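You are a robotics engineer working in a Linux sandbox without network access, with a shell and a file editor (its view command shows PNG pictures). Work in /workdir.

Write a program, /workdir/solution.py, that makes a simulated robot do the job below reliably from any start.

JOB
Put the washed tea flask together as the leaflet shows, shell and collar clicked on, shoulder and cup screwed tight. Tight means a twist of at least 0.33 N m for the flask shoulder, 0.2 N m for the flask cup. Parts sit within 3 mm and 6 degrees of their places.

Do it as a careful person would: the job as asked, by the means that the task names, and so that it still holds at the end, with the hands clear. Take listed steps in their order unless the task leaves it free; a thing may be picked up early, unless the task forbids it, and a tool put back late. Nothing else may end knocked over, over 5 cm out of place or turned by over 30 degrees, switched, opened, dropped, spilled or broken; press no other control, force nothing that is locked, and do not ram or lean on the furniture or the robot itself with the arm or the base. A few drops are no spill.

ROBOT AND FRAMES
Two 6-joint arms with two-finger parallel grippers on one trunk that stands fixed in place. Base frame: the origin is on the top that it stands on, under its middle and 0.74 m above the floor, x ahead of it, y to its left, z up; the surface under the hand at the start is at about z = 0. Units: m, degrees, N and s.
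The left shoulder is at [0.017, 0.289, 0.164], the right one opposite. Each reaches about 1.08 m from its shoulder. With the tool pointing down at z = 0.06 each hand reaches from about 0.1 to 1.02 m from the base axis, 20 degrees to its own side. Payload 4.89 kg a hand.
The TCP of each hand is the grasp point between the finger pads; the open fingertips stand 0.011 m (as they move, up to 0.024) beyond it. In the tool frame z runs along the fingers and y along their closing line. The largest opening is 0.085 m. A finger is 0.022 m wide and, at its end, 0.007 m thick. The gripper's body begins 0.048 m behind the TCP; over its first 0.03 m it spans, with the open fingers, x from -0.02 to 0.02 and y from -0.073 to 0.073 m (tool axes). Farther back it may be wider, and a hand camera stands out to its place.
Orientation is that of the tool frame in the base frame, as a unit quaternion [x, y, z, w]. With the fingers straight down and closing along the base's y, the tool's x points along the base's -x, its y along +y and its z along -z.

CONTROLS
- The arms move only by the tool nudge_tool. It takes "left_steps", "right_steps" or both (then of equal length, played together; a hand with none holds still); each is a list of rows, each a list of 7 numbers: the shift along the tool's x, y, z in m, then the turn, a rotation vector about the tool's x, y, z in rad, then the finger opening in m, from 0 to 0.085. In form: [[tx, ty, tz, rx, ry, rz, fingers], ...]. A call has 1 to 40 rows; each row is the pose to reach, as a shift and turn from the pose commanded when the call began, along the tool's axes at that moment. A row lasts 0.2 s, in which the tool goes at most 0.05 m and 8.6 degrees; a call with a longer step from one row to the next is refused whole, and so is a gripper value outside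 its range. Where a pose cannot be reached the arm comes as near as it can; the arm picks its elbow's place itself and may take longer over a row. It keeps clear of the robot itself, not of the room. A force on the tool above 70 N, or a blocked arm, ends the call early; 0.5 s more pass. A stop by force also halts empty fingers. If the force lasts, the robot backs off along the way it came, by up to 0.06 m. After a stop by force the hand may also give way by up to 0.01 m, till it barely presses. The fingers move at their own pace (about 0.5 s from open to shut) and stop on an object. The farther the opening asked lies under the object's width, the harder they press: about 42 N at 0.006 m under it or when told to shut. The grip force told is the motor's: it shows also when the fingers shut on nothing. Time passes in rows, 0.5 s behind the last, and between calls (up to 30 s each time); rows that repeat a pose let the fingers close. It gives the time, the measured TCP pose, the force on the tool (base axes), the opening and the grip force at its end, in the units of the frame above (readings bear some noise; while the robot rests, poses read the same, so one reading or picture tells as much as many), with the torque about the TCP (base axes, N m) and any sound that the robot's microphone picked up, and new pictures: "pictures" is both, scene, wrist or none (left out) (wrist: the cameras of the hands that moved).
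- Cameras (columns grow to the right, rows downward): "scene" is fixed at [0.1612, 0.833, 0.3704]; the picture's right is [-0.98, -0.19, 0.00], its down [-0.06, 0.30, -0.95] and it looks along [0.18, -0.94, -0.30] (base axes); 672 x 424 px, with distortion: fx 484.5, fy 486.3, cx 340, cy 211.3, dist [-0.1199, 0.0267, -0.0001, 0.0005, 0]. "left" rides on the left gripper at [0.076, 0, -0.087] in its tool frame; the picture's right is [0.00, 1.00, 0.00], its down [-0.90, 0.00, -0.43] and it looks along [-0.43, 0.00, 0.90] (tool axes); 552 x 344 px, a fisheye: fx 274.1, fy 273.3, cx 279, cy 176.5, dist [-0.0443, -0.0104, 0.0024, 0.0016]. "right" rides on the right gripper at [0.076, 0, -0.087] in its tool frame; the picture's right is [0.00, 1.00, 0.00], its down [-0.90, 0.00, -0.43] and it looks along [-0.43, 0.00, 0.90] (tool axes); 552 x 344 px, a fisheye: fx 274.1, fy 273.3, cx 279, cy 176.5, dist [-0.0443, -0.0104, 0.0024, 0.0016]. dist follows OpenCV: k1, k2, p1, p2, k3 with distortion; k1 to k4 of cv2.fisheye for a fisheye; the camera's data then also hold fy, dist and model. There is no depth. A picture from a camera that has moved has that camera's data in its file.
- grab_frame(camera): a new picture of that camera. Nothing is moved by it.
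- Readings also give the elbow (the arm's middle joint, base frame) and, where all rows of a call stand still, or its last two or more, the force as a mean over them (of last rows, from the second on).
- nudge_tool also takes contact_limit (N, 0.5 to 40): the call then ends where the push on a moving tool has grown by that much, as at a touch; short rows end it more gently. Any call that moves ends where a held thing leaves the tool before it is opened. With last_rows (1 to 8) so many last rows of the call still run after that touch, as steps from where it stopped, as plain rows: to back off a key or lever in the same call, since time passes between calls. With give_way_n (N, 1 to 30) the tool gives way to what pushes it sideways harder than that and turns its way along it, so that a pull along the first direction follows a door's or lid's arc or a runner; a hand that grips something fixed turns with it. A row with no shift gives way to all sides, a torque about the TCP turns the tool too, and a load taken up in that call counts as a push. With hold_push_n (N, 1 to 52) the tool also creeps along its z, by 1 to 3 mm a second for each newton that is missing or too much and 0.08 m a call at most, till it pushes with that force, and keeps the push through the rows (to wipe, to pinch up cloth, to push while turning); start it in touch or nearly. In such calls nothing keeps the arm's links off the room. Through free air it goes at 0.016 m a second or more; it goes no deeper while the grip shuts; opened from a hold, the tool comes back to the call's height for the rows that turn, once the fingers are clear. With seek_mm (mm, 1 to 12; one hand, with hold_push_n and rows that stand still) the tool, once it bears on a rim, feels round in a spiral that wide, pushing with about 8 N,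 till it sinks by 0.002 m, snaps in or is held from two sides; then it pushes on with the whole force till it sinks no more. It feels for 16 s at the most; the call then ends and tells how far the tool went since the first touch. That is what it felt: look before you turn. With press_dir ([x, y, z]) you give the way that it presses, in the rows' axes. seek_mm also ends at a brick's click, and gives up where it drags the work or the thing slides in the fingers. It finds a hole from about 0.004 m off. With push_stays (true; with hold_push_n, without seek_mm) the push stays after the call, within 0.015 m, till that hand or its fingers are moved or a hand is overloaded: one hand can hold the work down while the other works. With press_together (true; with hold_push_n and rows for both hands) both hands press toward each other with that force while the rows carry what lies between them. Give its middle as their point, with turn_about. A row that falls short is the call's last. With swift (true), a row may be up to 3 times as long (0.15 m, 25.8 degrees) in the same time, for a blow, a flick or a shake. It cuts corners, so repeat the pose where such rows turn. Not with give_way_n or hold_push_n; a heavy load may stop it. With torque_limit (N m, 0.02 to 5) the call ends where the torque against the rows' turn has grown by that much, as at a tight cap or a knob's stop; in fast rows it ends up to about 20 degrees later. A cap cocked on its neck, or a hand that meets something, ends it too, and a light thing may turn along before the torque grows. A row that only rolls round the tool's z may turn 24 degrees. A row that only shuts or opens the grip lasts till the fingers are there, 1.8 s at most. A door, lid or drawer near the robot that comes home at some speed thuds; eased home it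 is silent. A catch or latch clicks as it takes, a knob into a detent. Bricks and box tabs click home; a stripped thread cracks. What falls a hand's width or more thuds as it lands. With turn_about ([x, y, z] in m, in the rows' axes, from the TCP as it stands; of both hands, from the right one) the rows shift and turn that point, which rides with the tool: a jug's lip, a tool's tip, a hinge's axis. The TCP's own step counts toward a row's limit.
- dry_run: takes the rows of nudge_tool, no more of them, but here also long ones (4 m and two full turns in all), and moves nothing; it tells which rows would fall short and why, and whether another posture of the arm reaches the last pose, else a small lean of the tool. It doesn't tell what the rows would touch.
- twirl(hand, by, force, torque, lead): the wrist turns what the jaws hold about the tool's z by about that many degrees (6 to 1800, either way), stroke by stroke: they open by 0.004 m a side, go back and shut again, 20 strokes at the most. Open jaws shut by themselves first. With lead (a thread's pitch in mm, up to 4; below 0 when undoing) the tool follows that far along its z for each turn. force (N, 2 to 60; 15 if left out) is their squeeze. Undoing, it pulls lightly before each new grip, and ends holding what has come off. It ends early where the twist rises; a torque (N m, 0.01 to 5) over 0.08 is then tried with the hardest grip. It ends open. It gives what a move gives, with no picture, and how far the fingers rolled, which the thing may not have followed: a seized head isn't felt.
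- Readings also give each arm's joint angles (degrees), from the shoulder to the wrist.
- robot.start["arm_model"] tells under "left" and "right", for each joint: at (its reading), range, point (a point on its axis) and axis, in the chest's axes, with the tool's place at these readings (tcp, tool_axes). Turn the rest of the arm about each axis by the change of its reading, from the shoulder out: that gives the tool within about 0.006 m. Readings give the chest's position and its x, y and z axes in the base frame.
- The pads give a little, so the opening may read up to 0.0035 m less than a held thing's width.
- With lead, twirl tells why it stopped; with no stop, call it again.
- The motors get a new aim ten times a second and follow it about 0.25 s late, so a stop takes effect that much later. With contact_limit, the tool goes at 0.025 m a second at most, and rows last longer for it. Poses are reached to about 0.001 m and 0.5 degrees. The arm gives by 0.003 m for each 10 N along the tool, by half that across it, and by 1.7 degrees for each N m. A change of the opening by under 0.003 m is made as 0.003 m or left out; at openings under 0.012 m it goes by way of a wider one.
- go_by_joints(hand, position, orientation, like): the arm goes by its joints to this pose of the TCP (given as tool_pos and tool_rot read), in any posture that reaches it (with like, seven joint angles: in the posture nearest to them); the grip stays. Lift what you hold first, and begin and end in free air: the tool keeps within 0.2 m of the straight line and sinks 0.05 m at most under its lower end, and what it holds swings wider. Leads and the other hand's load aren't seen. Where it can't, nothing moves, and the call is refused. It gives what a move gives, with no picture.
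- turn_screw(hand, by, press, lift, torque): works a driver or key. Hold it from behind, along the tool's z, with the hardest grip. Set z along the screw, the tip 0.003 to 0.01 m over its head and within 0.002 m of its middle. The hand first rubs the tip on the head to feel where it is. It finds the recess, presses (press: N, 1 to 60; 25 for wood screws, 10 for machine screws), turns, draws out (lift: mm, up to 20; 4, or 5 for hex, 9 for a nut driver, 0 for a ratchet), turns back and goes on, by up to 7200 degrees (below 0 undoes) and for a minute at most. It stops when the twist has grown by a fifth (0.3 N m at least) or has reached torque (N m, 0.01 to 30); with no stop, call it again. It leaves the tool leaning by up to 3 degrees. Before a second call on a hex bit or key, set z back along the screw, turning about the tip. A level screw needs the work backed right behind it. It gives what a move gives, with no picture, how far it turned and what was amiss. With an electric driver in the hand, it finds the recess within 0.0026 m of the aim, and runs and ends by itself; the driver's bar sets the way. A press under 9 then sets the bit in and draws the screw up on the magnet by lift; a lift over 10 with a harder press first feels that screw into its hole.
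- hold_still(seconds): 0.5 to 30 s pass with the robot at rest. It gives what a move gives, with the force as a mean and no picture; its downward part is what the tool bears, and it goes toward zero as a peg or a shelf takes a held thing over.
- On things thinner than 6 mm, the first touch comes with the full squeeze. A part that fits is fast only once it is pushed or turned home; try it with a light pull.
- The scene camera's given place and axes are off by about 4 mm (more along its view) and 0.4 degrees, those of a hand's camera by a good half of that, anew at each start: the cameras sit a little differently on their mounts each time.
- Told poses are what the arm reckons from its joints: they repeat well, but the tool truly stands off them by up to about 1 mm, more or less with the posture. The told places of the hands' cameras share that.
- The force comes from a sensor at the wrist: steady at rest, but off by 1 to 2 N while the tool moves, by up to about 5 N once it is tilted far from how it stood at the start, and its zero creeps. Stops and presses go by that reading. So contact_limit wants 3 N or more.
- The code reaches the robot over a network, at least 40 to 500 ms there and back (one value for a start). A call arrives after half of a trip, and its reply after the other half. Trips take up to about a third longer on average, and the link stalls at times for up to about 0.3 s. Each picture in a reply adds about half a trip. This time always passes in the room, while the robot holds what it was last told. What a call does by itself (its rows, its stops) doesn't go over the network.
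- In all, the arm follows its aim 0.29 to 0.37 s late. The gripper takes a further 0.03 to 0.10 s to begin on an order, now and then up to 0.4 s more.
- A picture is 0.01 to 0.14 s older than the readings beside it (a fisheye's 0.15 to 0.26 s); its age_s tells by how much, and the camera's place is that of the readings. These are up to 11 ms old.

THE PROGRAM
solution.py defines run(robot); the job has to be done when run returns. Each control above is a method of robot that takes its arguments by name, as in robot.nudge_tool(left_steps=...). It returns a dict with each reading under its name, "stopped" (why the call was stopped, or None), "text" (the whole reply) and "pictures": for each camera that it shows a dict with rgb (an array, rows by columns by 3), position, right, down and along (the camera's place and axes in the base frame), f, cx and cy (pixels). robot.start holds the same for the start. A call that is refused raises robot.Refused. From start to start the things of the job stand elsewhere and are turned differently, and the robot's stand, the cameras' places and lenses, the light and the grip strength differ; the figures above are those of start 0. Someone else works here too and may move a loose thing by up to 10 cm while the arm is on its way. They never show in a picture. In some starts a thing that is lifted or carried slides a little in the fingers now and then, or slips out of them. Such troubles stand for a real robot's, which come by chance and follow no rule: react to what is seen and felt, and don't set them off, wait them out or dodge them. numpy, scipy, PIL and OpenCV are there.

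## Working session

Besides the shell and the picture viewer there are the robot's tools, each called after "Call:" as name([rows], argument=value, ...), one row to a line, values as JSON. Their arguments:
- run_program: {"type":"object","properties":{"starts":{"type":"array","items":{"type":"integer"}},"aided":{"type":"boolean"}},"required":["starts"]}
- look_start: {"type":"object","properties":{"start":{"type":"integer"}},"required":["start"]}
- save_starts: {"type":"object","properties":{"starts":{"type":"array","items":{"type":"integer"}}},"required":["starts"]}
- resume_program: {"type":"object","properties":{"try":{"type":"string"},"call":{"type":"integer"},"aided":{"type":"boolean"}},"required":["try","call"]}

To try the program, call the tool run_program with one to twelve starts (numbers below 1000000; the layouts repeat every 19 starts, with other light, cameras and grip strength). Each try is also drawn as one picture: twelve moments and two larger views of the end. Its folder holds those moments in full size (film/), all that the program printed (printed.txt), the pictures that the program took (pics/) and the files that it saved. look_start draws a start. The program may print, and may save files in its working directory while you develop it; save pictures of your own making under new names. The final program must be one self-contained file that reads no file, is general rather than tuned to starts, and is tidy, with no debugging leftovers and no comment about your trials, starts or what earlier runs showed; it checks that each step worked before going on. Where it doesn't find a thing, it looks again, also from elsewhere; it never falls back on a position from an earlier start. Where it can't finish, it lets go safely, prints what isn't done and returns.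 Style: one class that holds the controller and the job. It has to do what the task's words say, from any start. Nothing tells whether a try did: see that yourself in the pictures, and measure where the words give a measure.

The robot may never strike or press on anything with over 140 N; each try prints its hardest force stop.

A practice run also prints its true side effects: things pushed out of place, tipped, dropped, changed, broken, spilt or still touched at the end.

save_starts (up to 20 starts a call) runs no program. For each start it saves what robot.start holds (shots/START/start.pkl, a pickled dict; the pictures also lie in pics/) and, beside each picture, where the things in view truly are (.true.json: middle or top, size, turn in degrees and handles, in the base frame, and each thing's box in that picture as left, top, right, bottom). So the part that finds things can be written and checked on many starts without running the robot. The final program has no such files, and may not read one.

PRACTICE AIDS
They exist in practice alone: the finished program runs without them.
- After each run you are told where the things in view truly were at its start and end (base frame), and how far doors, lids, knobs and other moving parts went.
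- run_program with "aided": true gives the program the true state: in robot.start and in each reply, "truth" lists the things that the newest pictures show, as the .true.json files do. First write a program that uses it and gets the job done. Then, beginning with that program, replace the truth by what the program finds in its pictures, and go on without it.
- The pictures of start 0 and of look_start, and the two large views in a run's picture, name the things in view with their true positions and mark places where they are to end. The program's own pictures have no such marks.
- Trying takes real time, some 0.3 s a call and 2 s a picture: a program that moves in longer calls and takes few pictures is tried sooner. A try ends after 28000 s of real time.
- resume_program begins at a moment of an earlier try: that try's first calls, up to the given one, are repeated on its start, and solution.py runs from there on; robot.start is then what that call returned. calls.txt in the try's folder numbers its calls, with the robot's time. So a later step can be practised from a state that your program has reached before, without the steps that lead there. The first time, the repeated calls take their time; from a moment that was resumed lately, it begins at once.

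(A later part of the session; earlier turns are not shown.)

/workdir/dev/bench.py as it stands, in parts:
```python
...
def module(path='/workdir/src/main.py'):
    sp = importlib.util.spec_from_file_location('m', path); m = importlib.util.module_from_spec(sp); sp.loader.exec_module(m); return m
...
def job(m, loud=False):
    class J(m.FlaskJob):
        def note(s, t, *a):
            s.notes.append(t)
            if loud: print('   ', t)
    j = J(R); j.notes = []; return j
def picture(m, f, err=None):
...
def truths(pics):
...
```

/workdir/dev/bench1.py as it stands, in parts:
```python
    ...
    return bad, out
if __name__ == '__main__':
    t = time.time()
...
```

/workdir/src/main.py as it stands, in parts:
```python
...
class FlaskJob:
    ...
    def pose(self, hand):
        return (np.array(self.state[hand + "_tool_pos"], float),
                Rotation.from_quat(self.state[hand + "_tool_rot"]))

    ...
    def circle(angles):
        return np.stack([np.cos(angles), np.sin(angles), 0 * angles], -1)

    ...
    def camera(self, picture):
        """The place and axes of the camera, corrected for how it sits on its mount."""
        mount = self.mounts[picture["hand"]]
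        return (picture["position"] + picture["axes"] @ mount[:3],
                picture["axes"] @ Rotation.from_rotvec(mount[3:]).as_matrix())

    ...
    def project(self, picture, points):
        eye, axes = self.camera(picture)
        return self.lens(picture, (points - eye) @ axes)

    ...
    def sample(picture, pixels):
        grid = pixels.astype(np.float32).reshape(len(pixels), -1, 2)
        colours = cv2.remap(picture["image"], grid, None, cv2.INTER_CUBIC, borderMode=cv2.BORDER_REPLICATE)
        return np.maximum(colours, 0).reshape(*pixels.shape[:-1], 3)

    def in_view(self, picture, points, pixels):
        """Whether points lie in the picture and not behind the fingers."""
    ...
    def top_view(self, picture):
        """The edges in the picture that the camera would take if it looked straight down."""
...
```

Call:
run_program(starts=[512,513,514,515,516,517,518,519,520,521,522,523])

```text
start 512: the program ran to its end; ended at 948 s after 573 calls; force stops 0; side effects: none; picture: runs/080_start512/film.png
truly, at the start (base frame, m): flask foot middle [0.344, -0.08, 0.01], turned -84.0 degrees; liner pad middle [0.309, 0.064, 0.014], turned -87.0 degrees; flask liner middle [0.484, -0.081, 0.093], turned 29.0 degrees; neck seal middle [0.29, 0.285, 0.01], turned -88.0 degrees; tea strainer middle [0.435, 0.316, 0.035], turned -141.0 degrees; flask cork middle [0.346, 0.223, 0.02], turned 154.0 degrees; flask shell middle [0.424, -0.272, 0.072], turned 84.0 degrees; flask shoulder middle [0.261, -0.279, 0.039], turned -82.0 degrees; pouring collar middle [0.261, -0.395, 0.012], turned -82.0 degrees; flask cup middle [0.378, -0.452, 0.039], turned -42.0 degrees; tea flask leaflet middle [0.691, -0.088, 0.133],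 turned -92.0 degrees; grey draining tray middle [0.393, 0.169, 0.007], turned -87.0 degrees; grey draining tray middle [0.356, -0.352, 0.006], turned -82.0 degrees
truly, at the end (base frame, m): flask foot middle [0.348, -0.078, 0.01], turned -82.0 degrees; flask liner middle [0.348, -0.077, 0.112], turned 37.0 degrees; tea strainer middle [0.348, -0.077, 0.193], turned -136.0 degrees; flask cork middle [0.348, -0.077, 0.223], turned 164.0 degrees; flask shell middle [0.326, -0.078, 0.078], turned -178.0 degrees; flask shoulder middle [0.348, -0.078, 0.17], turned -81.0 degrees; pouring collar middle [0.348, -0.078, 0.201], turned -85.0 degrees; flask cup middle [0.348, -0.078, 0.213], turned 154.0 degrees; grey draining tray middle [0.356, -0.352, 0.006], turned -82.0 degrees; grey draining tray middle [0.393, 0.169, 0.007], turned -87.0 degrees; purple towel middle [0.345, 0.588, 0.015], its own corners [[0.396, 0.549, 0.001], [0.368, 0.641, 0.001], [0.264, 0.679, 0.002], [0.306, 0.432, 0.012]], 44% lying open
The shoulder is screwed on with 0.59 N m.
The cup is screwed on with 0.33 N m.
The flask is put together.

start 513: the program ran to its end; ended at 1191 s after 578 calls; force stops 0; side effects: none; picture: runs/080_start513/film.png
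truly, at the start (base frame, m): flask foot middle [0.287, -0.057, 0.01], turned -96.0 degrees; liner pad middle [0.26, 0.115, 0.014], turned -90.0 degrees; flask liner middle [0.457, -0.023, 0.093], turned 5.0 degrees; neck seal middle [0.341, 0.32, 0.01], turned 156.0 degrees; tea strainer middle [0.337, 0.239, 0.035], turned -88.0 degrees; flask cork middle [0.387, 0.253, 0.02], turned -75.0 degrees; flask shell middle [0.397, -0.238, 0.072], turned -81.0 degrees; flask shoulder middle [0.209, -0.228, 0.039], turned -87.0 degrees; pouring collar middle [0.201, -0.344, 0.012], turned -87.0 degrees; flask cup middle [0.329, -0.405, 0.039], turned -13.0 degrees; tea flask leaflet middle [0.64, -0.016, 0.133], turned -92.0 degrees; grey draining tray middle [0.35, 0.215, 0.007], turned -90.0 degrees
truly, at the end (base frame, m): flask foot middle [0.288, -0.062, 0.01], turned -102.0 degrees; flask liner middle [0.289, -0.062, 0.112], turned 3.0 degrees; tea strainer middle [0.289, -0.062, 0.193], turned -86.0 degrees; flask cork middle [0.289, -0.062, 0.223], turned -80.0 degrees; flask shell middle [0.267, -0.06, 0.078], turned 174.0 degrees; flask shoulder middle [0.288, -0.062, 0.17], turned -89.0 degrees; pouring collar middle [0.288, -0.062, 0.202], turned -103.0 degrees; flask cup middle [0.288, -0.062, 0.213], turned 170.0 degrees; grey draining tray middle [0.299, -0.308, 0.006], turned -87.0 degrees; grey draining tray middle [0.35, 0.215, 0.007], turned -90.0 degrees
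The shoulder is screwed on with 0.50 N m.
The cup is screwed on with 0.32 N m.
The flask is put together.

start 514: the program ran to its end; ended at 1165 s after 583 calls; force stops 0; side effects: none; picture: runs/080_start514/film.png
truly, at the start (base frame, m): flask foot middle [0.288, -0.08, 0.01], turned 175.0 degrees; liner pad middle [0.25, 0.067, 0.014], turned -88.0 degrees; flask liner middle [0.365, 0.051, 0.097], turned 125.0 degrees; neck seal middle [0.418, 0.287, 0.01], turned 88.0 degrees; tea strainer middle [0.311, 0.169, 0.035], turned 60.0 degrees; flask cork middle [0.311, 0.23, 0.02], turned 79.0 degrees; flask shell middle [0.398, -0.286, 0.072], turned -33.0 degrees; flask shoulder middle [0.236, -0.264, 0.039], turned -87.0 degrees; pouring collar middle [0.227, -0.38, 0.012], turned -87.0 degrees; flask cup middle [0.334, -0.434, 0.039], turned -67.0 degrees; tea flask leaflet middle [0.63, -0.15, 0.133], turned -90.0 degrees; grey draining tray middle [0.337, 0.17, 0.007], turned -88.0 degrees; grey draining tray middle [0.325, -0.345, 0.006], turned -87.0 degrees
truly, at the end (base frame, m): flask foot middle [0.289, -0.081, 0.01], turned 153.0 degrees; flask liner middle [0.288, -0.081, 0.112], turned 112.0 degrees; tea strainer middle [0.288, -0.082, 0.193], turned 59.0 degrees; flask cork middle [0.288, -0.082, 0.223], turned 85.0 degrees; flask shell middle [0.269, -0.072, 0.078], turned 156.0 degrees; flask shoulder middle [0.289, -0.081, 0.17], turned -99.0 degrees; pouring collar middle [0.289, -0.081, 0.201], turned -102.0 degrees; flask cup middle [0.289, -0.081, 0.213], turned 119.0 degrees; grey draining tray middle [0.325, -0.345, 0.006], turned -87.0 degrees; grey draining tray middle [0.337, 0.17, 0.007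], turned -88.0 degrees; tea flask leaflet middle [0.63, -0.15, 0.133], turned -90.0 degrees; purple towel middle [0.295, 0.588, 0.015], its own corners [[0.346, 0.549, 0.001], [0.317, 0.641, 0.001], [0.213, 0.679, 0.002], [0.256, 0.433, 0.012]], 44% lying open
The shoulder is screwed on with 0.54 N m.
The cup is screwed on with 0.34 N m.
The flask is put together.

start 515: the program ran to its end; ended at 1286 s after 639 calls; force stops 0; side effects: none; picture: runs/080_start515/film.png
truly, at the start (base frame, m): flask foot middle [0.35, 0.068, 0.01], turned -95.0 degrees; liner pad middle [0.371, 0.197, 0.014], turned 92.0 degrees; flask liner middle [0.495, 0.21, 0.097], turned 96.0 degrees; neck seal middle [0.489, 0.326, 0.01], turned 79.0 degrees; tea strainer middle [0.301, 0.421, 0.035], turned -76.0 degrees; flask cork middle [0.378, 0.372, 0.02], turned 7.0 degrees; flask shell middle [0.43, -0.122, 0.072], turned -1.0 degrees; flask shoulder middle [0.293, -0.09, 0.039], turned -91.0 degrees; pouring collar middle [0.277, -0.205, 0.012], turned -91.0 degrees; flask cup middle [0.424, -0.304, 0.039], turned -169.0 degrees; tea flask leaflet middle [0.691, 0.063, 0.133], turned -88.0 degrees; grey draining tray middle [0.377, -0.176, 0.006], turned -91.0 degrees; grey draining tray middle [0.4, 0.315, 0.007], turned -90.0 degrees
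truly, at the end (base frame, m): flask foot middle [0.353, 0.069, 0.01], turned -99.0 degrees; flask liner middle [0.353, 0.068, 0.112], turned 88.0 degrees; tea strainer middle [0.354, 0.068, 0.193], turned -78.0 degrees; flask cork middle [0.353, 0.068, 0.223], turned -1.0 degrees; flask shell middle [0.332, 0.071, 0.078], turned 175.0 degrees; flask shoulder middle [0.353, 0.069, 0.17], turned -87.0 degrees; pouring collar middle [0.353, 0.069, 0.202], turned -92.0 degrees; flask cup middle [0.353, 0.069, 0.213], turned 15.0 degrees; grey draining tray middle [0.4, 0.315, 0.007], turned -90.0 degrees; grey draining tray middle [0.377, -0.176, 0.006], turned -91.0 degrees
Trying again because the shoulder is no longer where it was.
The shoulder is screwed on with 0.53 N m.
The cup is screwed on with 0.35 N m.
The flask is put together.

start 516: the program ran to its end; ended at 1254 s after 679 calls; force stops 0; side effects: none; picture: runs/080_start516/film.png
truly, at the start (base frame, m): flask foot middle [0.251, -0.074, 0.01], turned -86.0 degrees; liner pad middle [0.192, 0.072, 0.014], turned 10.0 degrees; flask liner middle [0.315, 0.13, 0.097], turned 48.0 degrees; neck seal middle [0.19, 0.288, 0.01], turned 132.0 degrees; tea strainer middle [0.264, 0.29, 0.035], turned 53.0 degrees; flask cork middle [0.191, 0.216, 0.02], turned -164.0 degrees; flask shell middle [0.394, -0.225, 0.072], turned -158.0 degrees; flask shoulder middle [0.215, -0.24, 0.039], turned -90.0 degrees; pouring collar middle [0.2, -0.355, 0.012], turned -90.0 degrees; flask cup middle [0.324, -0.431, 0.039], turned 175.0 degrees; tea flask leaflet middle [0.594, -0.058, 0.133], turned -91.0 degrees; grey draining tray middle [0.3, 0.165, 0.007], turned -90.0 degrees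; grey draining tray middle [0.3, -0.325, 0.006], turned -90.0 degrees
truly, at the end (base frame, m): flask foot middle [0.252, -0.075, 0.01], turned -89.0 degrees; flask liner middle [0.253, -0.074, 0.112], turned 48.0 degrees; tea strainer middle [0.253, -0.075, 0.193], turned 56.0 degrees; flask cork middle [0.253, -0.075, 0.223], turned -166.0 degrees; flask shell middle [0.231, -0.072, 0.078], turned 174.0 degrees; flask shoulder middle [0.252, -0.075, 0.17], turned -89.0 degrees; pouring collar middle [0.252, -0.075, 0.202], turned -144.0 degrees; flask cup middle [0.252, -0.075, 0.213], turned 8.0 degrees; grey draining tray middle [0.3, -0.325, 0.006], turned -90.0 degrees; grey draining tray middle [0.3, 0.165, 0.007], turned -90.0 degrees; purple towel middle [0.245, 0.588, 0.015], its own corners [[0.296, 0.549, 0.001], [0.267, 0.641, 0.001], [0.163, 0.679, 0.002], [0.206, 0.433, 0.012]], 44% lying open
Trying again because the seal is no longer where it was.
The shoulder is screwed on with 0.53 N m.
The cup is screwed on with 0.32 N m.
The flask is put together.

start 517: the program ran to its end; ended at 985 s after 568 calls; force stops 0; side effects: none; picture: runs/080_start517/film.png
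truly, at the start (base frame, m): flask foot middle [0.355, 0.022, 0.01], turned -94.0 degrees; liner pad middle [0.31, 0.165, 0.014], turned -90.0 degrees; flask liner middle [0.517, 0.025, 0.093], turned -62.0 degrees; neck seal middle [0.504, 0.261, 0.01], turned 159.0 degrees; tea strainer middle [0.369, 0.247, 0.035], turned -14.0 degrees; flask cork middle [0.387, 0.31, 0.02], turned -115.0 degrees; flask shell middle [0.468, -0.145, 0.072], turned 173.0 degrees; flask shoulder middle [0.306, -0.145, 0.039], turned -87.0 degrees; pouring collar middle [0.297, -0.261, 0.012], turned -87.0 degrees; flask cup middle [0.371, -0.349, 0.039], turned 132.0 degrees; grey draining tray middle [0.395, -0.226, 0.006], turned -87.0 degrees; grey draining tray middle [0.4, 0.265, 0.007], turned -90.0 degrees; tea flask leaflet middle [0.69, -0.006, 0.133], turned -89.0 degrees
truly, at the end (base frame, m): flask foot middle [0.356, 0.022, 0.01], turned -95.0 degrees; flask liner middle [0.355, 0.021, 0.112], turned -68.0 degrees; tea strainer middle [0.356, 0.021, 0.193], turned -16.0 degrees; flask cork middle [0.356, 0.021, 0.223], turned -112.0 degrees; flask shell middle [0.335, 0.023, 0.078], turned 177.0 degrees; flask shoulder middle [0.356, 0.022, 0.17], turned -83.0 degrees; pouring collar middle [0.356, 0.022, 0.202], turned -76.0 degrees; flask cup middle [0.356, 0.022, 0.213], turned -39.0 degrees; grey draining tray middle [0.4, 0.265, 0.007], turned -90.0 degrees; grey draining tray middle [0.395, -0.226, 0.006], turned -87.0 degrees
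The shoulder is screwed on with 0.52 N m.
The cup is screwed on with 0.31 N m.
The flask is put together.

start 518: the program ran to its end; ended at 1009 s after 565 calls; force stops 0; side effects: none; picture: runs/080_start518/film.png
truly, at the start (base frame, m): flask foot middle [0.371, 0.006, 0.01], turned -110.0 degrees; liner pad middle [0.344, 0.129, 0.014], turned -19.0 degrees; flask liner middle [0.514, 0.124, 0.097], turned -58.0 degrees; neck seal middle [0.364, 0.263, 0.01], turned 24.0 degrees; tea strainer middle [0.478, 0.278, 0.035], turned -45.0 degrees; flask cork middle [0.417, 0.379, 0.02], turned 39.0 degrees; flask shell middle [0.442, -0.2, 0.072], turned -56.0 degrees; flask shoulder middle [0.277, -0.159, 0.039], turned -92.0 degrees; pouring collar middle [0.258, -0.273, 0.012], turned -92.0 degrees; flask cup middle [0.384, -0.353, 0.039], turned 104.0 degrees; tea flask leaflet middle [0.68, -0.007, 0.133], turned -89.0 degrees; grey draining tray middle [0.391, 0.254, 0.007], turned -90.0 degrees; grey draining tray middle [0.359, -0.248, 0.006], turned -92.0 degrees
truly, at the end (base frame, m): flask foot middle [0.372, 0.004, 0.01], turned -110.0 degrees; flask liner middle [0.372, 0.004, 0.112], turned -56.0 degrees; tea strainer middle [0.372, 0.004, 0.193], turned -43.0 degrees; flask cork middle [0.372, 0.004, 0.223], turned 44.0 degrees; flask shell middle [0.351, 0.004, 0.078], turned 180.0 degrees; flask shoulder middle [0.372, 0.004, 0.17], turned -90.0 degrees; pouring collar middle [0.372, 0.004, 0.202], turned -132.0 degrees; flask cup middle [0.372, 0.004, 0.213], turned -67.0 degrees; grey draining tray middle [0.391, 0.254, 0.007], turned -90.0 degrees; grey draining tray middle [0.359, -0.248, 0.006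], turned -92.0 degrees
The shoulder is screwed on with 0.51 N m.
The cup is screwed on with 0.36 N m.
The flask is put together.

start 519: the program ran to its end; ended at 1258 s after 632 calls; force stops 0; side effects: none; picture: runs/080_start519/film.png
truly, at the start (base frame, m): flask foot middle [0.336, 0.054, 0.01], turned -90.0 degrees; liner pad middle [0.325, 0.189, 0.014], turned -40.0 degrees; flask liner middle [0.472, 0.059, 0.093], turned -87.0 degrees; neck seal middle [0.474, 0.44, 0.01], turned 173.0 degrees; tea strainer middle [0.294, 0.448, 0.035], turned -26.0 degrees; flask cork middle [0.367, 0.309, 0.02], turned -42.0 degrees; flask shell middle [0.462, -0.107, 0.072], turned -136.0 degrees; flask shoulder middle [0.315, -0.09, 0.039], turned -90.0 degrees; pouring collar middle [0.3, -0.205, 0.012], turned -90.0 degrees; flask cup middle [0.431, -0.298, 0.039], turned 121.0 degrees; tea flask leaflet middle [0.685, 0.07, 0.133], turned -90.0 degrees; grey draining tray middle [0.394, 0.311, 0.007], turned -89.0 degrees; grey draining tray middle [0.4, -0.175, 0.006], turned -90.0 degrees
truly, at the end (base frame, m): flask foot middle [0.339, 0.056, 0.01], turned -93.0 degrees; flask liner middle [0.339, 0.056, 0.112], turned -93.0 degrees; tea strainer middle [0.339, 0.056, 0.193], turned -35.0 degrees; flask cork middle [0.339, 0.056, 0.223], turned -40.0 degrees; flask shell middle [0.318, 0.056, 0.078], turned 178.0 degrees; flask shoulder middle [0.339, 0.056, 0.17], turned -121.0 degrees; pouring collar middle [0.339, 0.056, 0.202], turned -89.0 degrees; flask cup middle [0.339, 0.056, 0.213], turned -60.0 degrees; grey draining tray middle [0.394, 0.311, 0.007], turned -89.0 degrees; grey draining tray middle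 [0.4, -0.175, 0.006], turned -90.0 degrees
Trying again because the shell is no longer where it was.
The shoulder is screwed on with 0.53 N m.
The cup is screwed on with 0.33 N m.
The flask is put together.

start 520: the program ran to its end; ended at 1099 s after 578 calls; force stops 0; side effects: none; picture: runs/080_start520/film.png
truly, at the start (base frame, m): flask foot middle [0.354, -0.024, 0.01], turned -92.0 degrees; liner pad middle [0.27, 0.11, 0.014], turned -79.0 degrees; flask liner middle [0.503, -0.041, 0.093], turned 113.0 degrees; neck seal middle [0.366, 0.346, 0.01], turned -83.0 degrees; tea strainer middle [0.445, 0.338, 0.035], turned 26.0 degrees; flask cork middle [0.323, 0.232, 0.02], turned -42.0 degrees; flask shell middle [0.434, -0.25, 0.072], turned -99.0 degrees; flask shoulder middle [0.305, -0.199, 0.039], turned -99.0 degrees; pouring collar middle [0.273, -0.31, 0.012], turned -99.0 degrees; flask cup middle [0.441, -0.408, 0.039], turned 70.0 degrees; grey draining tray middle [0.4, 0.215, 0.007], turned -90.0 degrees; tea flask leaflet middle [0.69, -0.037, 0.133], turned -90.0 degrees; grey draining tray middle [0.377, -0.296, 0.006], turned -99.0 degrees
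truly, at the end (base frame, m): flask foot middle [0.355, -0.025, 0.01], turned -93.0 degrees; flask liner middle [0.355, -0.026, 0.112], turned 117.0 degrees; tea strainer middle [0.356, -0.026, 0.193], turned 18.0 degrees; flask cork middle [0.356, -0.025, 0.223], turned -37.0 degrees; flask shell middle [0.334, -0.024, 0.078], turned 177.0 degrees; flask shoulder middle [0.355, -0.025, 0.17], turned -90.0 degrees; pouring collar middle [0.355, -0.025, 0.201], turned -127.0 degrees; flask cup middle [0.355, -0.025, 0.213], turned -108.0 degrees; grey draining tray middle [0.377, -0.296, 0.006], turned -99.0 degrees; grey draining tray middle [0.4, 0.215, 0.007], turned -90.0 degrees; purple towel middle [0.345, 0.638, 0.015], its own corners [[0.396, 0.599, 0.001], [0.368, 0.691, 0.001], [0.264, 0.729, 0.002], [0.306, 0.482, 0.012]], 44% lying open
The shoulder is screwed on with 0.61 N m.
The cup is screwed on with 0.33 N m.
The flask is put together.

start 521: the program ran to its end; ended at 1026 s after 586 calls; force stops 0; side effects: none; picture: runs/080_start521/film.png
truly, at the start (base frame, m): flask foot middle [0.34, -0.083, 0.01], turned -88.0 degrees; liner pad middle [0.314, 0.036, 0.014], turned 25.0 degrees; flask liner middle [0.415, 0.13, 0.097], turned 125.0 degrees; neck seal middle [0.314, 0.139, 0.01], turned 81.0 degrees; tea strainer middle [0.472, 0.234, 0.035], turned 158.0 degrees; flask cork middle [0.412, 0.257, 0.02], turned -106.0 degrees; flask shell middle [0.432, -0.276, 0.072], turned -87.0 degrees; flask shoulder middle [0.295, -0.253, 0.039], turned -87.0 degrees; pouring collar middle [0.287, -0.368, 0.012], turned -87.0 degrees; flask cup middle [0.396, -0.402, 0.039], turned -49.0 degrees; tea flask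 leaflet middle [0.693, -0.077, 0.133], turned -91.0 degrees; grey draining tray middle [0.4, 0.165, 0.007], turned -90.0 degrees; grey draining tray middle [0.385, -0.332, 0.006], turned -87.0 degrees
truly, at the end (base frame, m): flask foot middle [0.343, -0.084, 0.01], turned -92.0 degrees; flask liner middle [0.344, -0.083, 0.112], turned 114.0 degrees; tea strainer middle [0.344, -0.083, 0.193], turned 150.0 degrees; flask cork middle [0.344, -0.082, 0.223], turned -112.0 degrees; flask shell middle [0.322, -0.083, 0.078], turned 178.0 degrees; flask shoulder middle [0.343, -0.084, 0.17], turned -86.0 degrees; pouring collar middle [0.343, -0.084, 0.202], turned -103.0 degrees; flask cup middle [0.343, -0.084, 0.213], turned 134.0 degrees; grey draining tray middle [0.385, -0.332, 0.006], turned -87.0 degrees; grey draining tray middle [0.4, 0.165, 0.007], turned -90.0 degrees; purple towel middle [0.345, 0.588, 0.015], its own corners [[0.396, 0.549, 0.001], [0.368, 0.641, 0.001], [0.264, 0.679, 0.002], [0.306, 0.432, 0.012]], 44% lying open
The shoulder is screwed on with 0.52 N m.
The cup is screwed on with 0.34 N m.
The flask is put together.

start 522: the program ran to its end; ended at 1213 s after 580 calls; force stops 0; side effects: none; picture: runs/080_start522/film.png
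truly, at the start (base frame, m): flask foot middle [0.301, 0.031, 0.01], turned -88.0 degrees; liner pad middle [0.341, 0.163, 0.014], turned -165.0 degrees; flask liner middle [0.435, -0.015, 0.093], turned -1.0 degrees; neck seal middle [0.301, 0.306, 0.01], turned -94.0 degrees; tea strainer middle [0.439, 0.25, 0.035], turned 89.0 degrees; flask cork middle [0.339, 0.379, 0.02], turned -99.0 degrees; flask shell middle [0.444, -0.165, 0.072], turned 70.0 degrees; flask shoulder middle [0.267, -0.173, 0.039], turned -90.0 degrees; pouring collar middle [0.252, -0.288, 0.012], turned -90.0 degrees; flask cup middle [0.406, -0.346, 0.039], turned -78.0 degrees; tea flask leaflet middle [0.688, 0.063, 0.133], turned -87.0 degrees; grey draining tray middle [0.39, 0.267, 0.007], turned -89.0 degrees; grey draining tray middle [0.352, -0.258, 0.006], turned -90.0 degrees
truly, at the end (base frame, m): flask foot middle [0.304, 0.032, 0.01], turned -92.0 degrees; flask liner middle [0.303, 0.031, 0.112], turned -8.0 degrees; tea strainer middle [0.304, 0.031, 0.193], turned 83.0 degrees; flask cork middle [0.304, 0.031, 0.223], turned -106.0 degrees; flask shell middle [0.283, 0.032, 0.078], turned 179.0 degrees; flask shoulder middle [0.304, 0.032, 0.17], turned -89.0 degrees; pouring collar middle [0.304, 0.032, 0.202], turned -126.0 degrees; flask cup middle [0.304, 0.032, 0.213], turned 110.0 degrees; grey draining tray middle [0.39, 0.267, 0.007], turned -89.0 degrees; grey draining tray middle [0.352, -0.258, 0.006], turned -90.0 degrees
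The shoulder is screwed on with 0.51 N m.
The cup is screwed on with 0.33 N m.
The flask is put together.

start 523: the program ran to its end; ended at 1036 s after 592 calls; force stops 0; side effects: none; picture: runs/080_start523/film.png
truly, at the start (base frame, m): flask foot middle [0.318, 0.003, 0.01], turned -79.0 degrees; liner pad middle [0.224, 0.175, 0.014], turned 175.0 degrees; flask liner middle [0.415, 0.144, 0.097], turned -125.0 degrees; neck seal middle [0.329, 0.246, 0.01], turned -52.0 degrees; tea strainer middle [0.369, 0.399, 0.035], turned -132.0 degrees; flask cork middle [0.253, 0.391, 0.02], turned 98.0 degrees; flask shell middle [0.385, -0.183, 0.072], turned 156.0 degrees; flask shoulder middle [0.221, -0.159, 0.039], turned -91.0 degrees; pouring collar middle [0.203, -0.274, 0.012], turned -91.0 degrees; flask cup middle [0.296, -0.354, 0.039], turned -179.0 degrees; tea flask leaflet middle [0.641, 0.003, 0.133], turned -88.0 degrees; grey draining tray middle [0.35, 0.265, 0.007], turned -90.0 degrees; grey draining tray middle [0.304, -0.246, 0.006], turned -91.0 degrees
truly, at the end (base frame, m): flask foot middle [0.321, 0.003, 0.01], turned -85.0 degrees; flask liner middle [0.322, 0.004, 0.112], turned -140.0 degrees; tea strainer middle [0.322, 0.004, 0.193], turned -129.0 degrees; flask cork middle [0.322, 0.004, 0.223], turned 105.0 degrees; flask shell middle [0.3, 0.005, 0.078], turned 175.0 degrees; flask shoulder middle [0.321, 0.003, 0.17], turned -88.0 degrees; pouring collar middle [0.321, 0.003, 0.202], turned -166.0 degrees; flask cup middle [0.321, 0.003, 0.213], turned 7.0 degrees; grey draining tray middle [0.35, 0.265, 0.007], turned -90.0 degrees; grey draining tray middle [0.304, -0.246, 0.006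], turned -91.0 degrees
The shoulder is screwed on with 0.50 N m.
The cup is screwed on with 0.31 N m.
The flask is put together.
```

```bash
cd /workdir && cp solution.py src/final_v6.py && cp src/main.py src/main_v6.py && cat > dev/lie0.py <<'E'
import sys; sys.path.insert(0,'dev')
from bench import *
m=module(); j=job(m)
cases=[('079_start200','strainer'),('079_start200','cup'),('079_start201','liner'),('079_start202','liner'),('079_start202','shell'),('079_start205','liner'),('079_start205','shell'),('072_start179','liner'),('070_start167','seal')]
ims=[]
for r,n in cases:
    fs=sorted(glob.glob(f'runs/{r}/shot_*'))
    fs=fs[-12:] if r.startswith('079') else [f for f in fs if 'survey' in f][12:24]
    pics=[picture(m,f) for f in fs]
    t=[t for p in pics for t in p['truth'] if t['name'].endswith(n)][-1]; c=np.array(t['centre'])
    p=min(pics,key=lambda p:np.linalg.norm((p['position']-c)[:2]))
    u,v=np.int32(j.project(p,c)); im=cv2.copyMakeBorder(p['rgb'],100,100,100,100,0)[v+25:v+175,u+25:u+175,::-1]
    ims.append(cv2.resize(im,None,fx=2.6,fy=2.6,interpolation=cv2.INTER_CUBIC)); print(r,n,t, np.round(p['position'],2).tolist())
cv2.imwrite('view/m.png',np.vstack([np.hstack(ims[i:i+3]) for i in range(0,9,3)]))
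E
python dev/lie0.py | cut -c1-230
```

```text
079_start200 strainer {'name': 'tea strainer', 'centre': [0.397, 0.436, 0.021], 'size': [0.03, 0.032, 0.062], 'yaw': 90.0, 'tilt': 100, 'foot_top_z': [-0.001, 0.042]} [0.45, 0.36, 0.43]
079_start200 cup {'name': 'flask cup', 'centre': [0.365, -0.353, 0.035], 'size': [0.061, 0.061, 0.069], 'yaw': 0.0, 'tilt': 95, 'foot_top_z': [0.001, 0.069]} [0.3, -0.34, 0.43]
079_start201 liner {'name': 'flask liner', 'centre': [0.529, -0.157, 0.037], 'size': [0.074, 0.074, 0.185], 'yaw': -179.0, 'tilt': 90, 'foot_top_z': [-0.009, 0.083]} [0.45, -0.18, 0.43]
079_start202 liner {'name': 'flask liner', 'centre': [0.494, 0.07, 0.042], 'size': [0.074, 0.074, 0.185], 'yaw': -37.0, 'tilt': 92, 'foot_top_z': [0.001, 0.084]} [0.45, 0.0, 0.43]
079_start202 shell {'name': 'flask shell', 'centre': [0.534, -0.354, 0.063], 'size': [0.136, 0.094, 0.135], 'yaw': -154.0, 'tilt': 98, 'foot_top_z': [-0.014, 0.141]} [0.45, -0.36, 0.43]
079_start205 liner {'name': 'flask liner', 'centre': [0.528, 0.028, 0.045], 'size': [0.074, 0.074, 0.185], 'yaw': -103.0, 'tilt': 86, 'foot_top_z': [-0.01, 0.1]} [0.45, -0.0, 0.43]
079_start205 shell {'name': 'flask shell', 'centre': [0.486, -0.386, 0.044], 'size': [0.136, 0.094, 0.135], 'yaw': -140.0, 'tilt': 86, 'foot_top_z': [-0.037, 0.124]} [0.45, -0.36, 0.43]
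072_start179 liner {'name': 'flask liner', 'centre': [0.359, 0.237, 0.041], 'size': [0.074, 0.074, 0.185], 'yaw': -151.0, 'tilt': 90, 'foot_top_z': [0.001, 0.081]} [0.28, 0.18, 0.43]
070_start167 seal {'name': 'neck seal', 'centre': [0.496, -0.002, 0.021], 'size': [0.043, 0.045, 0.012], 'yaw': -179.0, 'tilt': 90, 'foot_top_z': [-0.009, 0.052]} [0.45, 0.0, 0.43]
```

View /workdir/view/m.png

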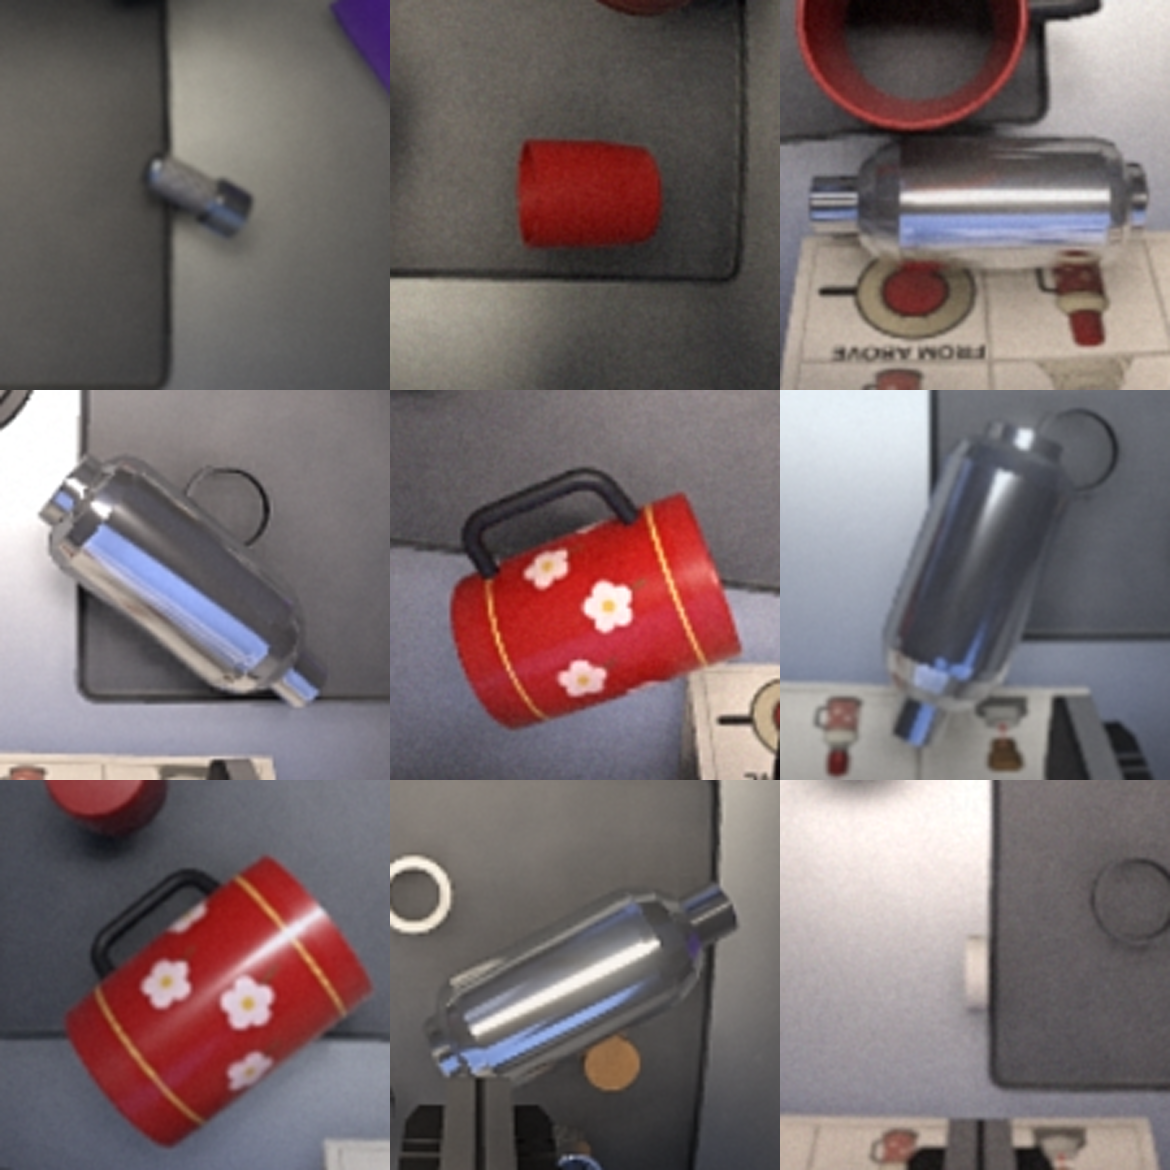

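```bash
cd /workdir && cat > dev/lie1.py <<'E'
import sys; sys.path.insert(0,'dev')
from bench import *
MM=0.001
SIDES = {
 "shell": [(46.5,0),(46.7,135)],
 "liner": [(20,0),(20,12),(30,15),(37,29),(37,135),(31,150),(22,158),(15.7,161),(15.7,185)],
 "strainer": [(12,0),(12,42),(15.8,43),(15.8,62)],
 "cork": [(13,0),(16.4,31)],
 "cup": [(30.3,0),(30.3,35),(27,69)],
}
def contour(name):
    radii, heights = MM*np.array(SIDES[name]).T
    course = np.r_[0, np.cumsum(np.hypot(np.diff(radii), np.diff(heights)))]
    at = np.linspace(0, course[-1], 17)
    side = np.c_[np.interp(at, course, heights) - heights[-1]/2, np.interp(at, course, radii), 0*at]
    bow = np.linspace(0, np.pi, 8)[1:-1]
    end = np.c_[0*bow, np.cos(bow), np.sin(bow)]
    half = np.r_[side, side[-1]*[1,0,0] + radii[-1]*end, side[::-1]*[1,-1,1], side[0]*[1,0,0] + radii[0]*end[::-1], side[:1]]
    return half
def frames(poses, eye):
    yaw, rise = poses[:,3], poses[:,4]
    axis = np.c_[np.cos(yaw)*np.cos(rise), np.sin(yaw)*np.cos(rise), np.sin(rise)]
    side = np.cross(axis, poses[:,:3]-eye); side /= np.linalg.norm(side,axis=1,keepdims=True)
    return np.stack([axis, side, np.cross(axis, side)],1)
def match(j, pictures, name, poses, blur):
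    votes, looks = np.zeros(len(poses)), np.full(len(poses), 0.5)
    C = contour(name)
    for picture in pictures:
        eye, axes = j.camera(picture)
        rays = poses[:,:3]-eye
        near = np.hypot(rays[:,0], rays[:,1]) < -0.55*rays[:,2]
        if not near.any(): continue
        K = np.array([[260, 0, -260], [0, 260, -260], [0, 0, -1]]) @ picture["axes"] @ axes.T
        pts = (rays[near,None] + C @ frames(poses[near], eye)) @ K.T
        pix = (pts[...,0] + 1j*pts[...,1])/pts[...,2]
        mid, run = (pix[:,1:]+pix[:,:-1])/2, np.diff(pix)
        layers = cv2.GaussianBlur(np.dstack(j.top_view(picture)), (0,0), blur)
        cosine, sine, seen = layers[np.int32(mid.imag+0.5).clip(0,520), np.int32(mid.real+0.5).clip(0,520)].transpose(2,0,1)
        votes[near] -= ((cosine - 1j*sine) * run / run.conj()).real.mean(1)
        looks[near] += seen.mean(1)
    return votes/looks
def search(j, pictures, name, poses, rng, keep=300):
    poses_ = poses
    for spread, blur in ((1,2.5),(0.7,2),(0.5,1.5),(0.35,1.2),(0.25,0.8),(0.15,0.6),(0.1,0.6)):
        best = poses[np.argsort(-match(j,pictures,name,poses,blur))[:keep]]
        poses = np.r_[best, np.repeat(best,20,0) + spread*rng.normal(size=(20*len(best),5))*[0.005,0.005,0.003,0.1,0.06]]
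    s = match(j,pictures,name,poses,0.6)
    return s.max(), poses[s.argmax()]
def grid(name):
    R = max(r for r,h in SIDES[name])*MM
    return np.array(np.meshgrid(np.arange(0.14,0.62,0.008), np.arange(-0.56,0.56,0.008), R+0.003, np.arange(24)*np.pi/12, 0.0)).reshape(5,-1).T
def crop(j,pics,name,pose,c,z=2.6):
    p=min(pics,key=lambda p:np.linalg.norm((p['position']-c)[:2]))
    u,v=np.int32(j.project(p,c)); im=cv2.copyMakeBorder(p['rgb'],100,100,100,100,0)[v+25:v+175,u+25:u+175,::-1]
    im=cv2.resize(im,None,fx=z,fy=z,interpolation=cv2.INTER_CUBIC)
    P=pose[:3]+contour(name)@frames(pose[None],j.camera(p)[0])[0]
    q=(j.project(p,P)-[u-75,v-75]+0.5)*z-0.5
    for k,x in enumerate(q): cv2.circle(im,np.int32(x),1+(17<=k<23),(0,255,0),-1)
    return im
if __name__=='__main__':
    m=module(); j=job(m)
    cases=[('079_start200','strainer'),('079_start200','cup'),('079_start201','liner'),('079_start202','liner'),('079_start202','shell'),('079_start205','liner'),('079_start205','shell'),('072_start179','liner'),('040_start127','shell')]
    ims=[]
    for r,n in cases:
        fs=sorted(glob.glob(f'runs/{r}/shot_*'))
        fs=fs[-12:] if r.startswith('079') else [f for f in fs if 'survey' in f][12:24]
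        pics=[picture(m,f) for f in fs]
        for p in pics:
            if 'mount' in p: j.mounts[p['hand']]=p['mount']
        t=[t for p in pics for t in p['truth'] if t['name'].endswith(n)][-1]; c=np.array(t['centre'])
        t0=time.time(); s,pose=search(j,pics,n,grid(n),np.random.default_rng(0))
        print(r,n,round(s,2),np.round((pose[:3]-c)*1e3),np.degrees(pose[3:]).round(),'tilt',t['tilt'],t['yaw'],round(time.time()-t0,1))
        ims.append(crop(j,pics,n,pose,c))
    cv2.imwrite('view/m.png',np.vstack([np.hstack(ims[i:i+3]) for i in range(0,9,3)]))
E
python dev/lie1.py; nproc
```

```text
079_start200 strainer 0.48 [-239. -614.    3.] [286.  17.] tilt 100 90.0 6.0
079_start200 cup 0.71 [ 0. -1.  1.] [-0. -8.] tilt 95 0.0 5.1
079_start201 liner 0.44 [-0.  0.  3.] [271.  -0.] tilt 90 -179.0 5.2
079_start202 liner 0.45 [-0.  0.  1.] [52. -3.] tilt 92 -37.0 5.0
079_start202 shell 0.62 [18.  9. -7.] [112.   7.] tilt 98 -154.0 4.9
079_start205 liner 0.46 [ 0. -0.  0.] [340.   4.] tilt 86 -103.0 4.8
079_start205 shell 0.65 [13. 11. 14.] [128.  -4.] tilt 86 -140.0 4.7
072_start179 liner 0.5 [ 0.  2. -1.] [119.  -1.] tilt 90 -151.0 5.0
040_start127 shell 0.55 [24. 12. 10.] [345.  -7.] tilt 96 -110.0 4.5
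2
```

View /workdir/view/m.png

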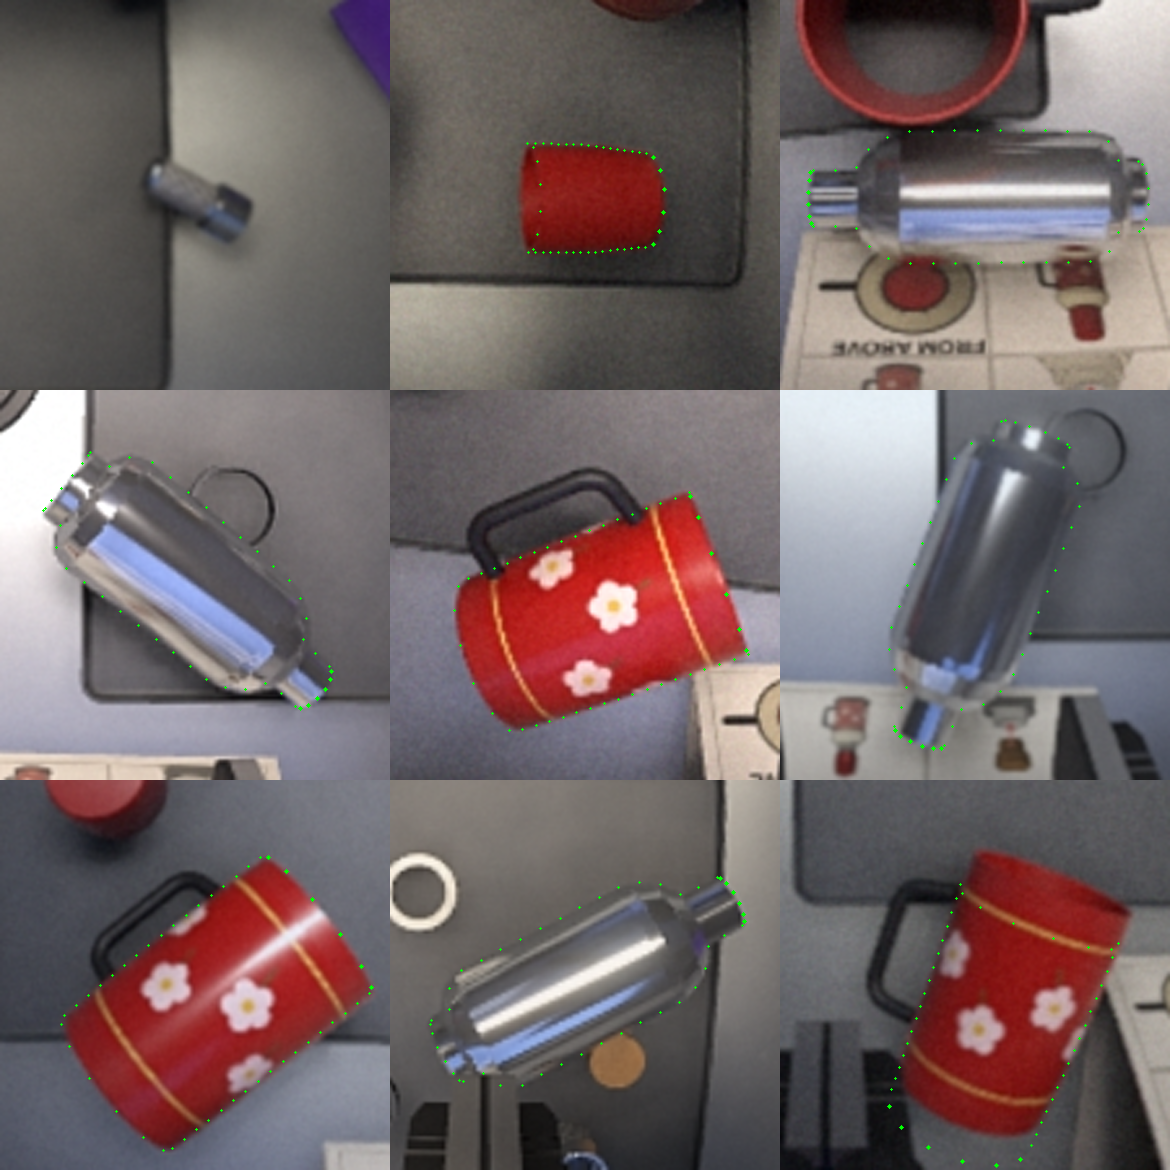

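```bash
cd /workdir && cat > dev/lie2.py <<'E'
import sys; sys.path.insert(0,'dev')
from bench import *
m=module(); j=job(m)
rows=[]
for r in ('079_start201','079_start204'):
    fs=sorted(glob.glob(f'runs/{r}/shot_*'))
    pics=[picture(m,f) for f in fs[:12]]
    last=[picture(m,f) for f in fs[-12:]]
    for p in last: j.mounts[p['hand']]=p['mount']
    T=truths(pics); row=[]
    for n,W,H in (('shell',100,150),('liner',50,195),('strainer',25,70),('cork',25,40),('cup',40,80)):
        c=T[n]; best=None
        for p in pics:
            d=(c-p['position']); ang=np.arctan2(np.hypot(*d[:2]),-d[2]); q=j.project(p,c+[0,0,H/2000])
            if not j.in_view(p,c+[0,0,H/2000],q): continue
            u=np.array([-d[1],d[0],0]); u/=np.linalg.norm(u); merit=-abs(ang-0.7)
            if n=='shell':
                yaw=np.radians([t for t in pics[0]['truth']+[t for p in pics for t in p['truth']] if 'shell' in t['name']][0]['yaw']); h=np.array([np.cos(yaw),np.sin(yaw),0]); merit=np.sin(ang)*abs(u@h); u=h
            if best is None or merit>best[0]: best=(merit,p,u)
        _,p,u=best; k=480/H
        xs=np.arange(-W*k if n!='shell' else 0,W*k)/k; zs=H-5-np.arange(480)/k
        P=c+(xs[None,:,None]*u+zs[:,None,None]*m.UP)/1000
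        im=j.sample(p,j.project(p,P)).clip(0,255); im=(255*(im/255)**0.7).astype(np.uint8)[...,::-1].copy()
        for z in range(0,H,10 if H<100 else 20):
            y=int((H-5-z)*k); cv2.line(im,(0,y),(8,y),(0,255,0)); cv2.putText(im,str(z),(10,y+4),0,0.35,(0,255,0))
        for x in range(-100,101,10):
            X=int((x-xs[0])*k); cv2.line(im,(X,470),(X,480),(0,255,255))
        row.append(im)
    rows.append(np.hstack(row))
im=np.vstack(rows); cv2.imwrite('view/m.png',cv2.resize(im,None,fx=0.8,fy=0.8,interpolation=cv2.INTER_AREA))
E
python dev/lie2.py
```

```text
(no output)
```

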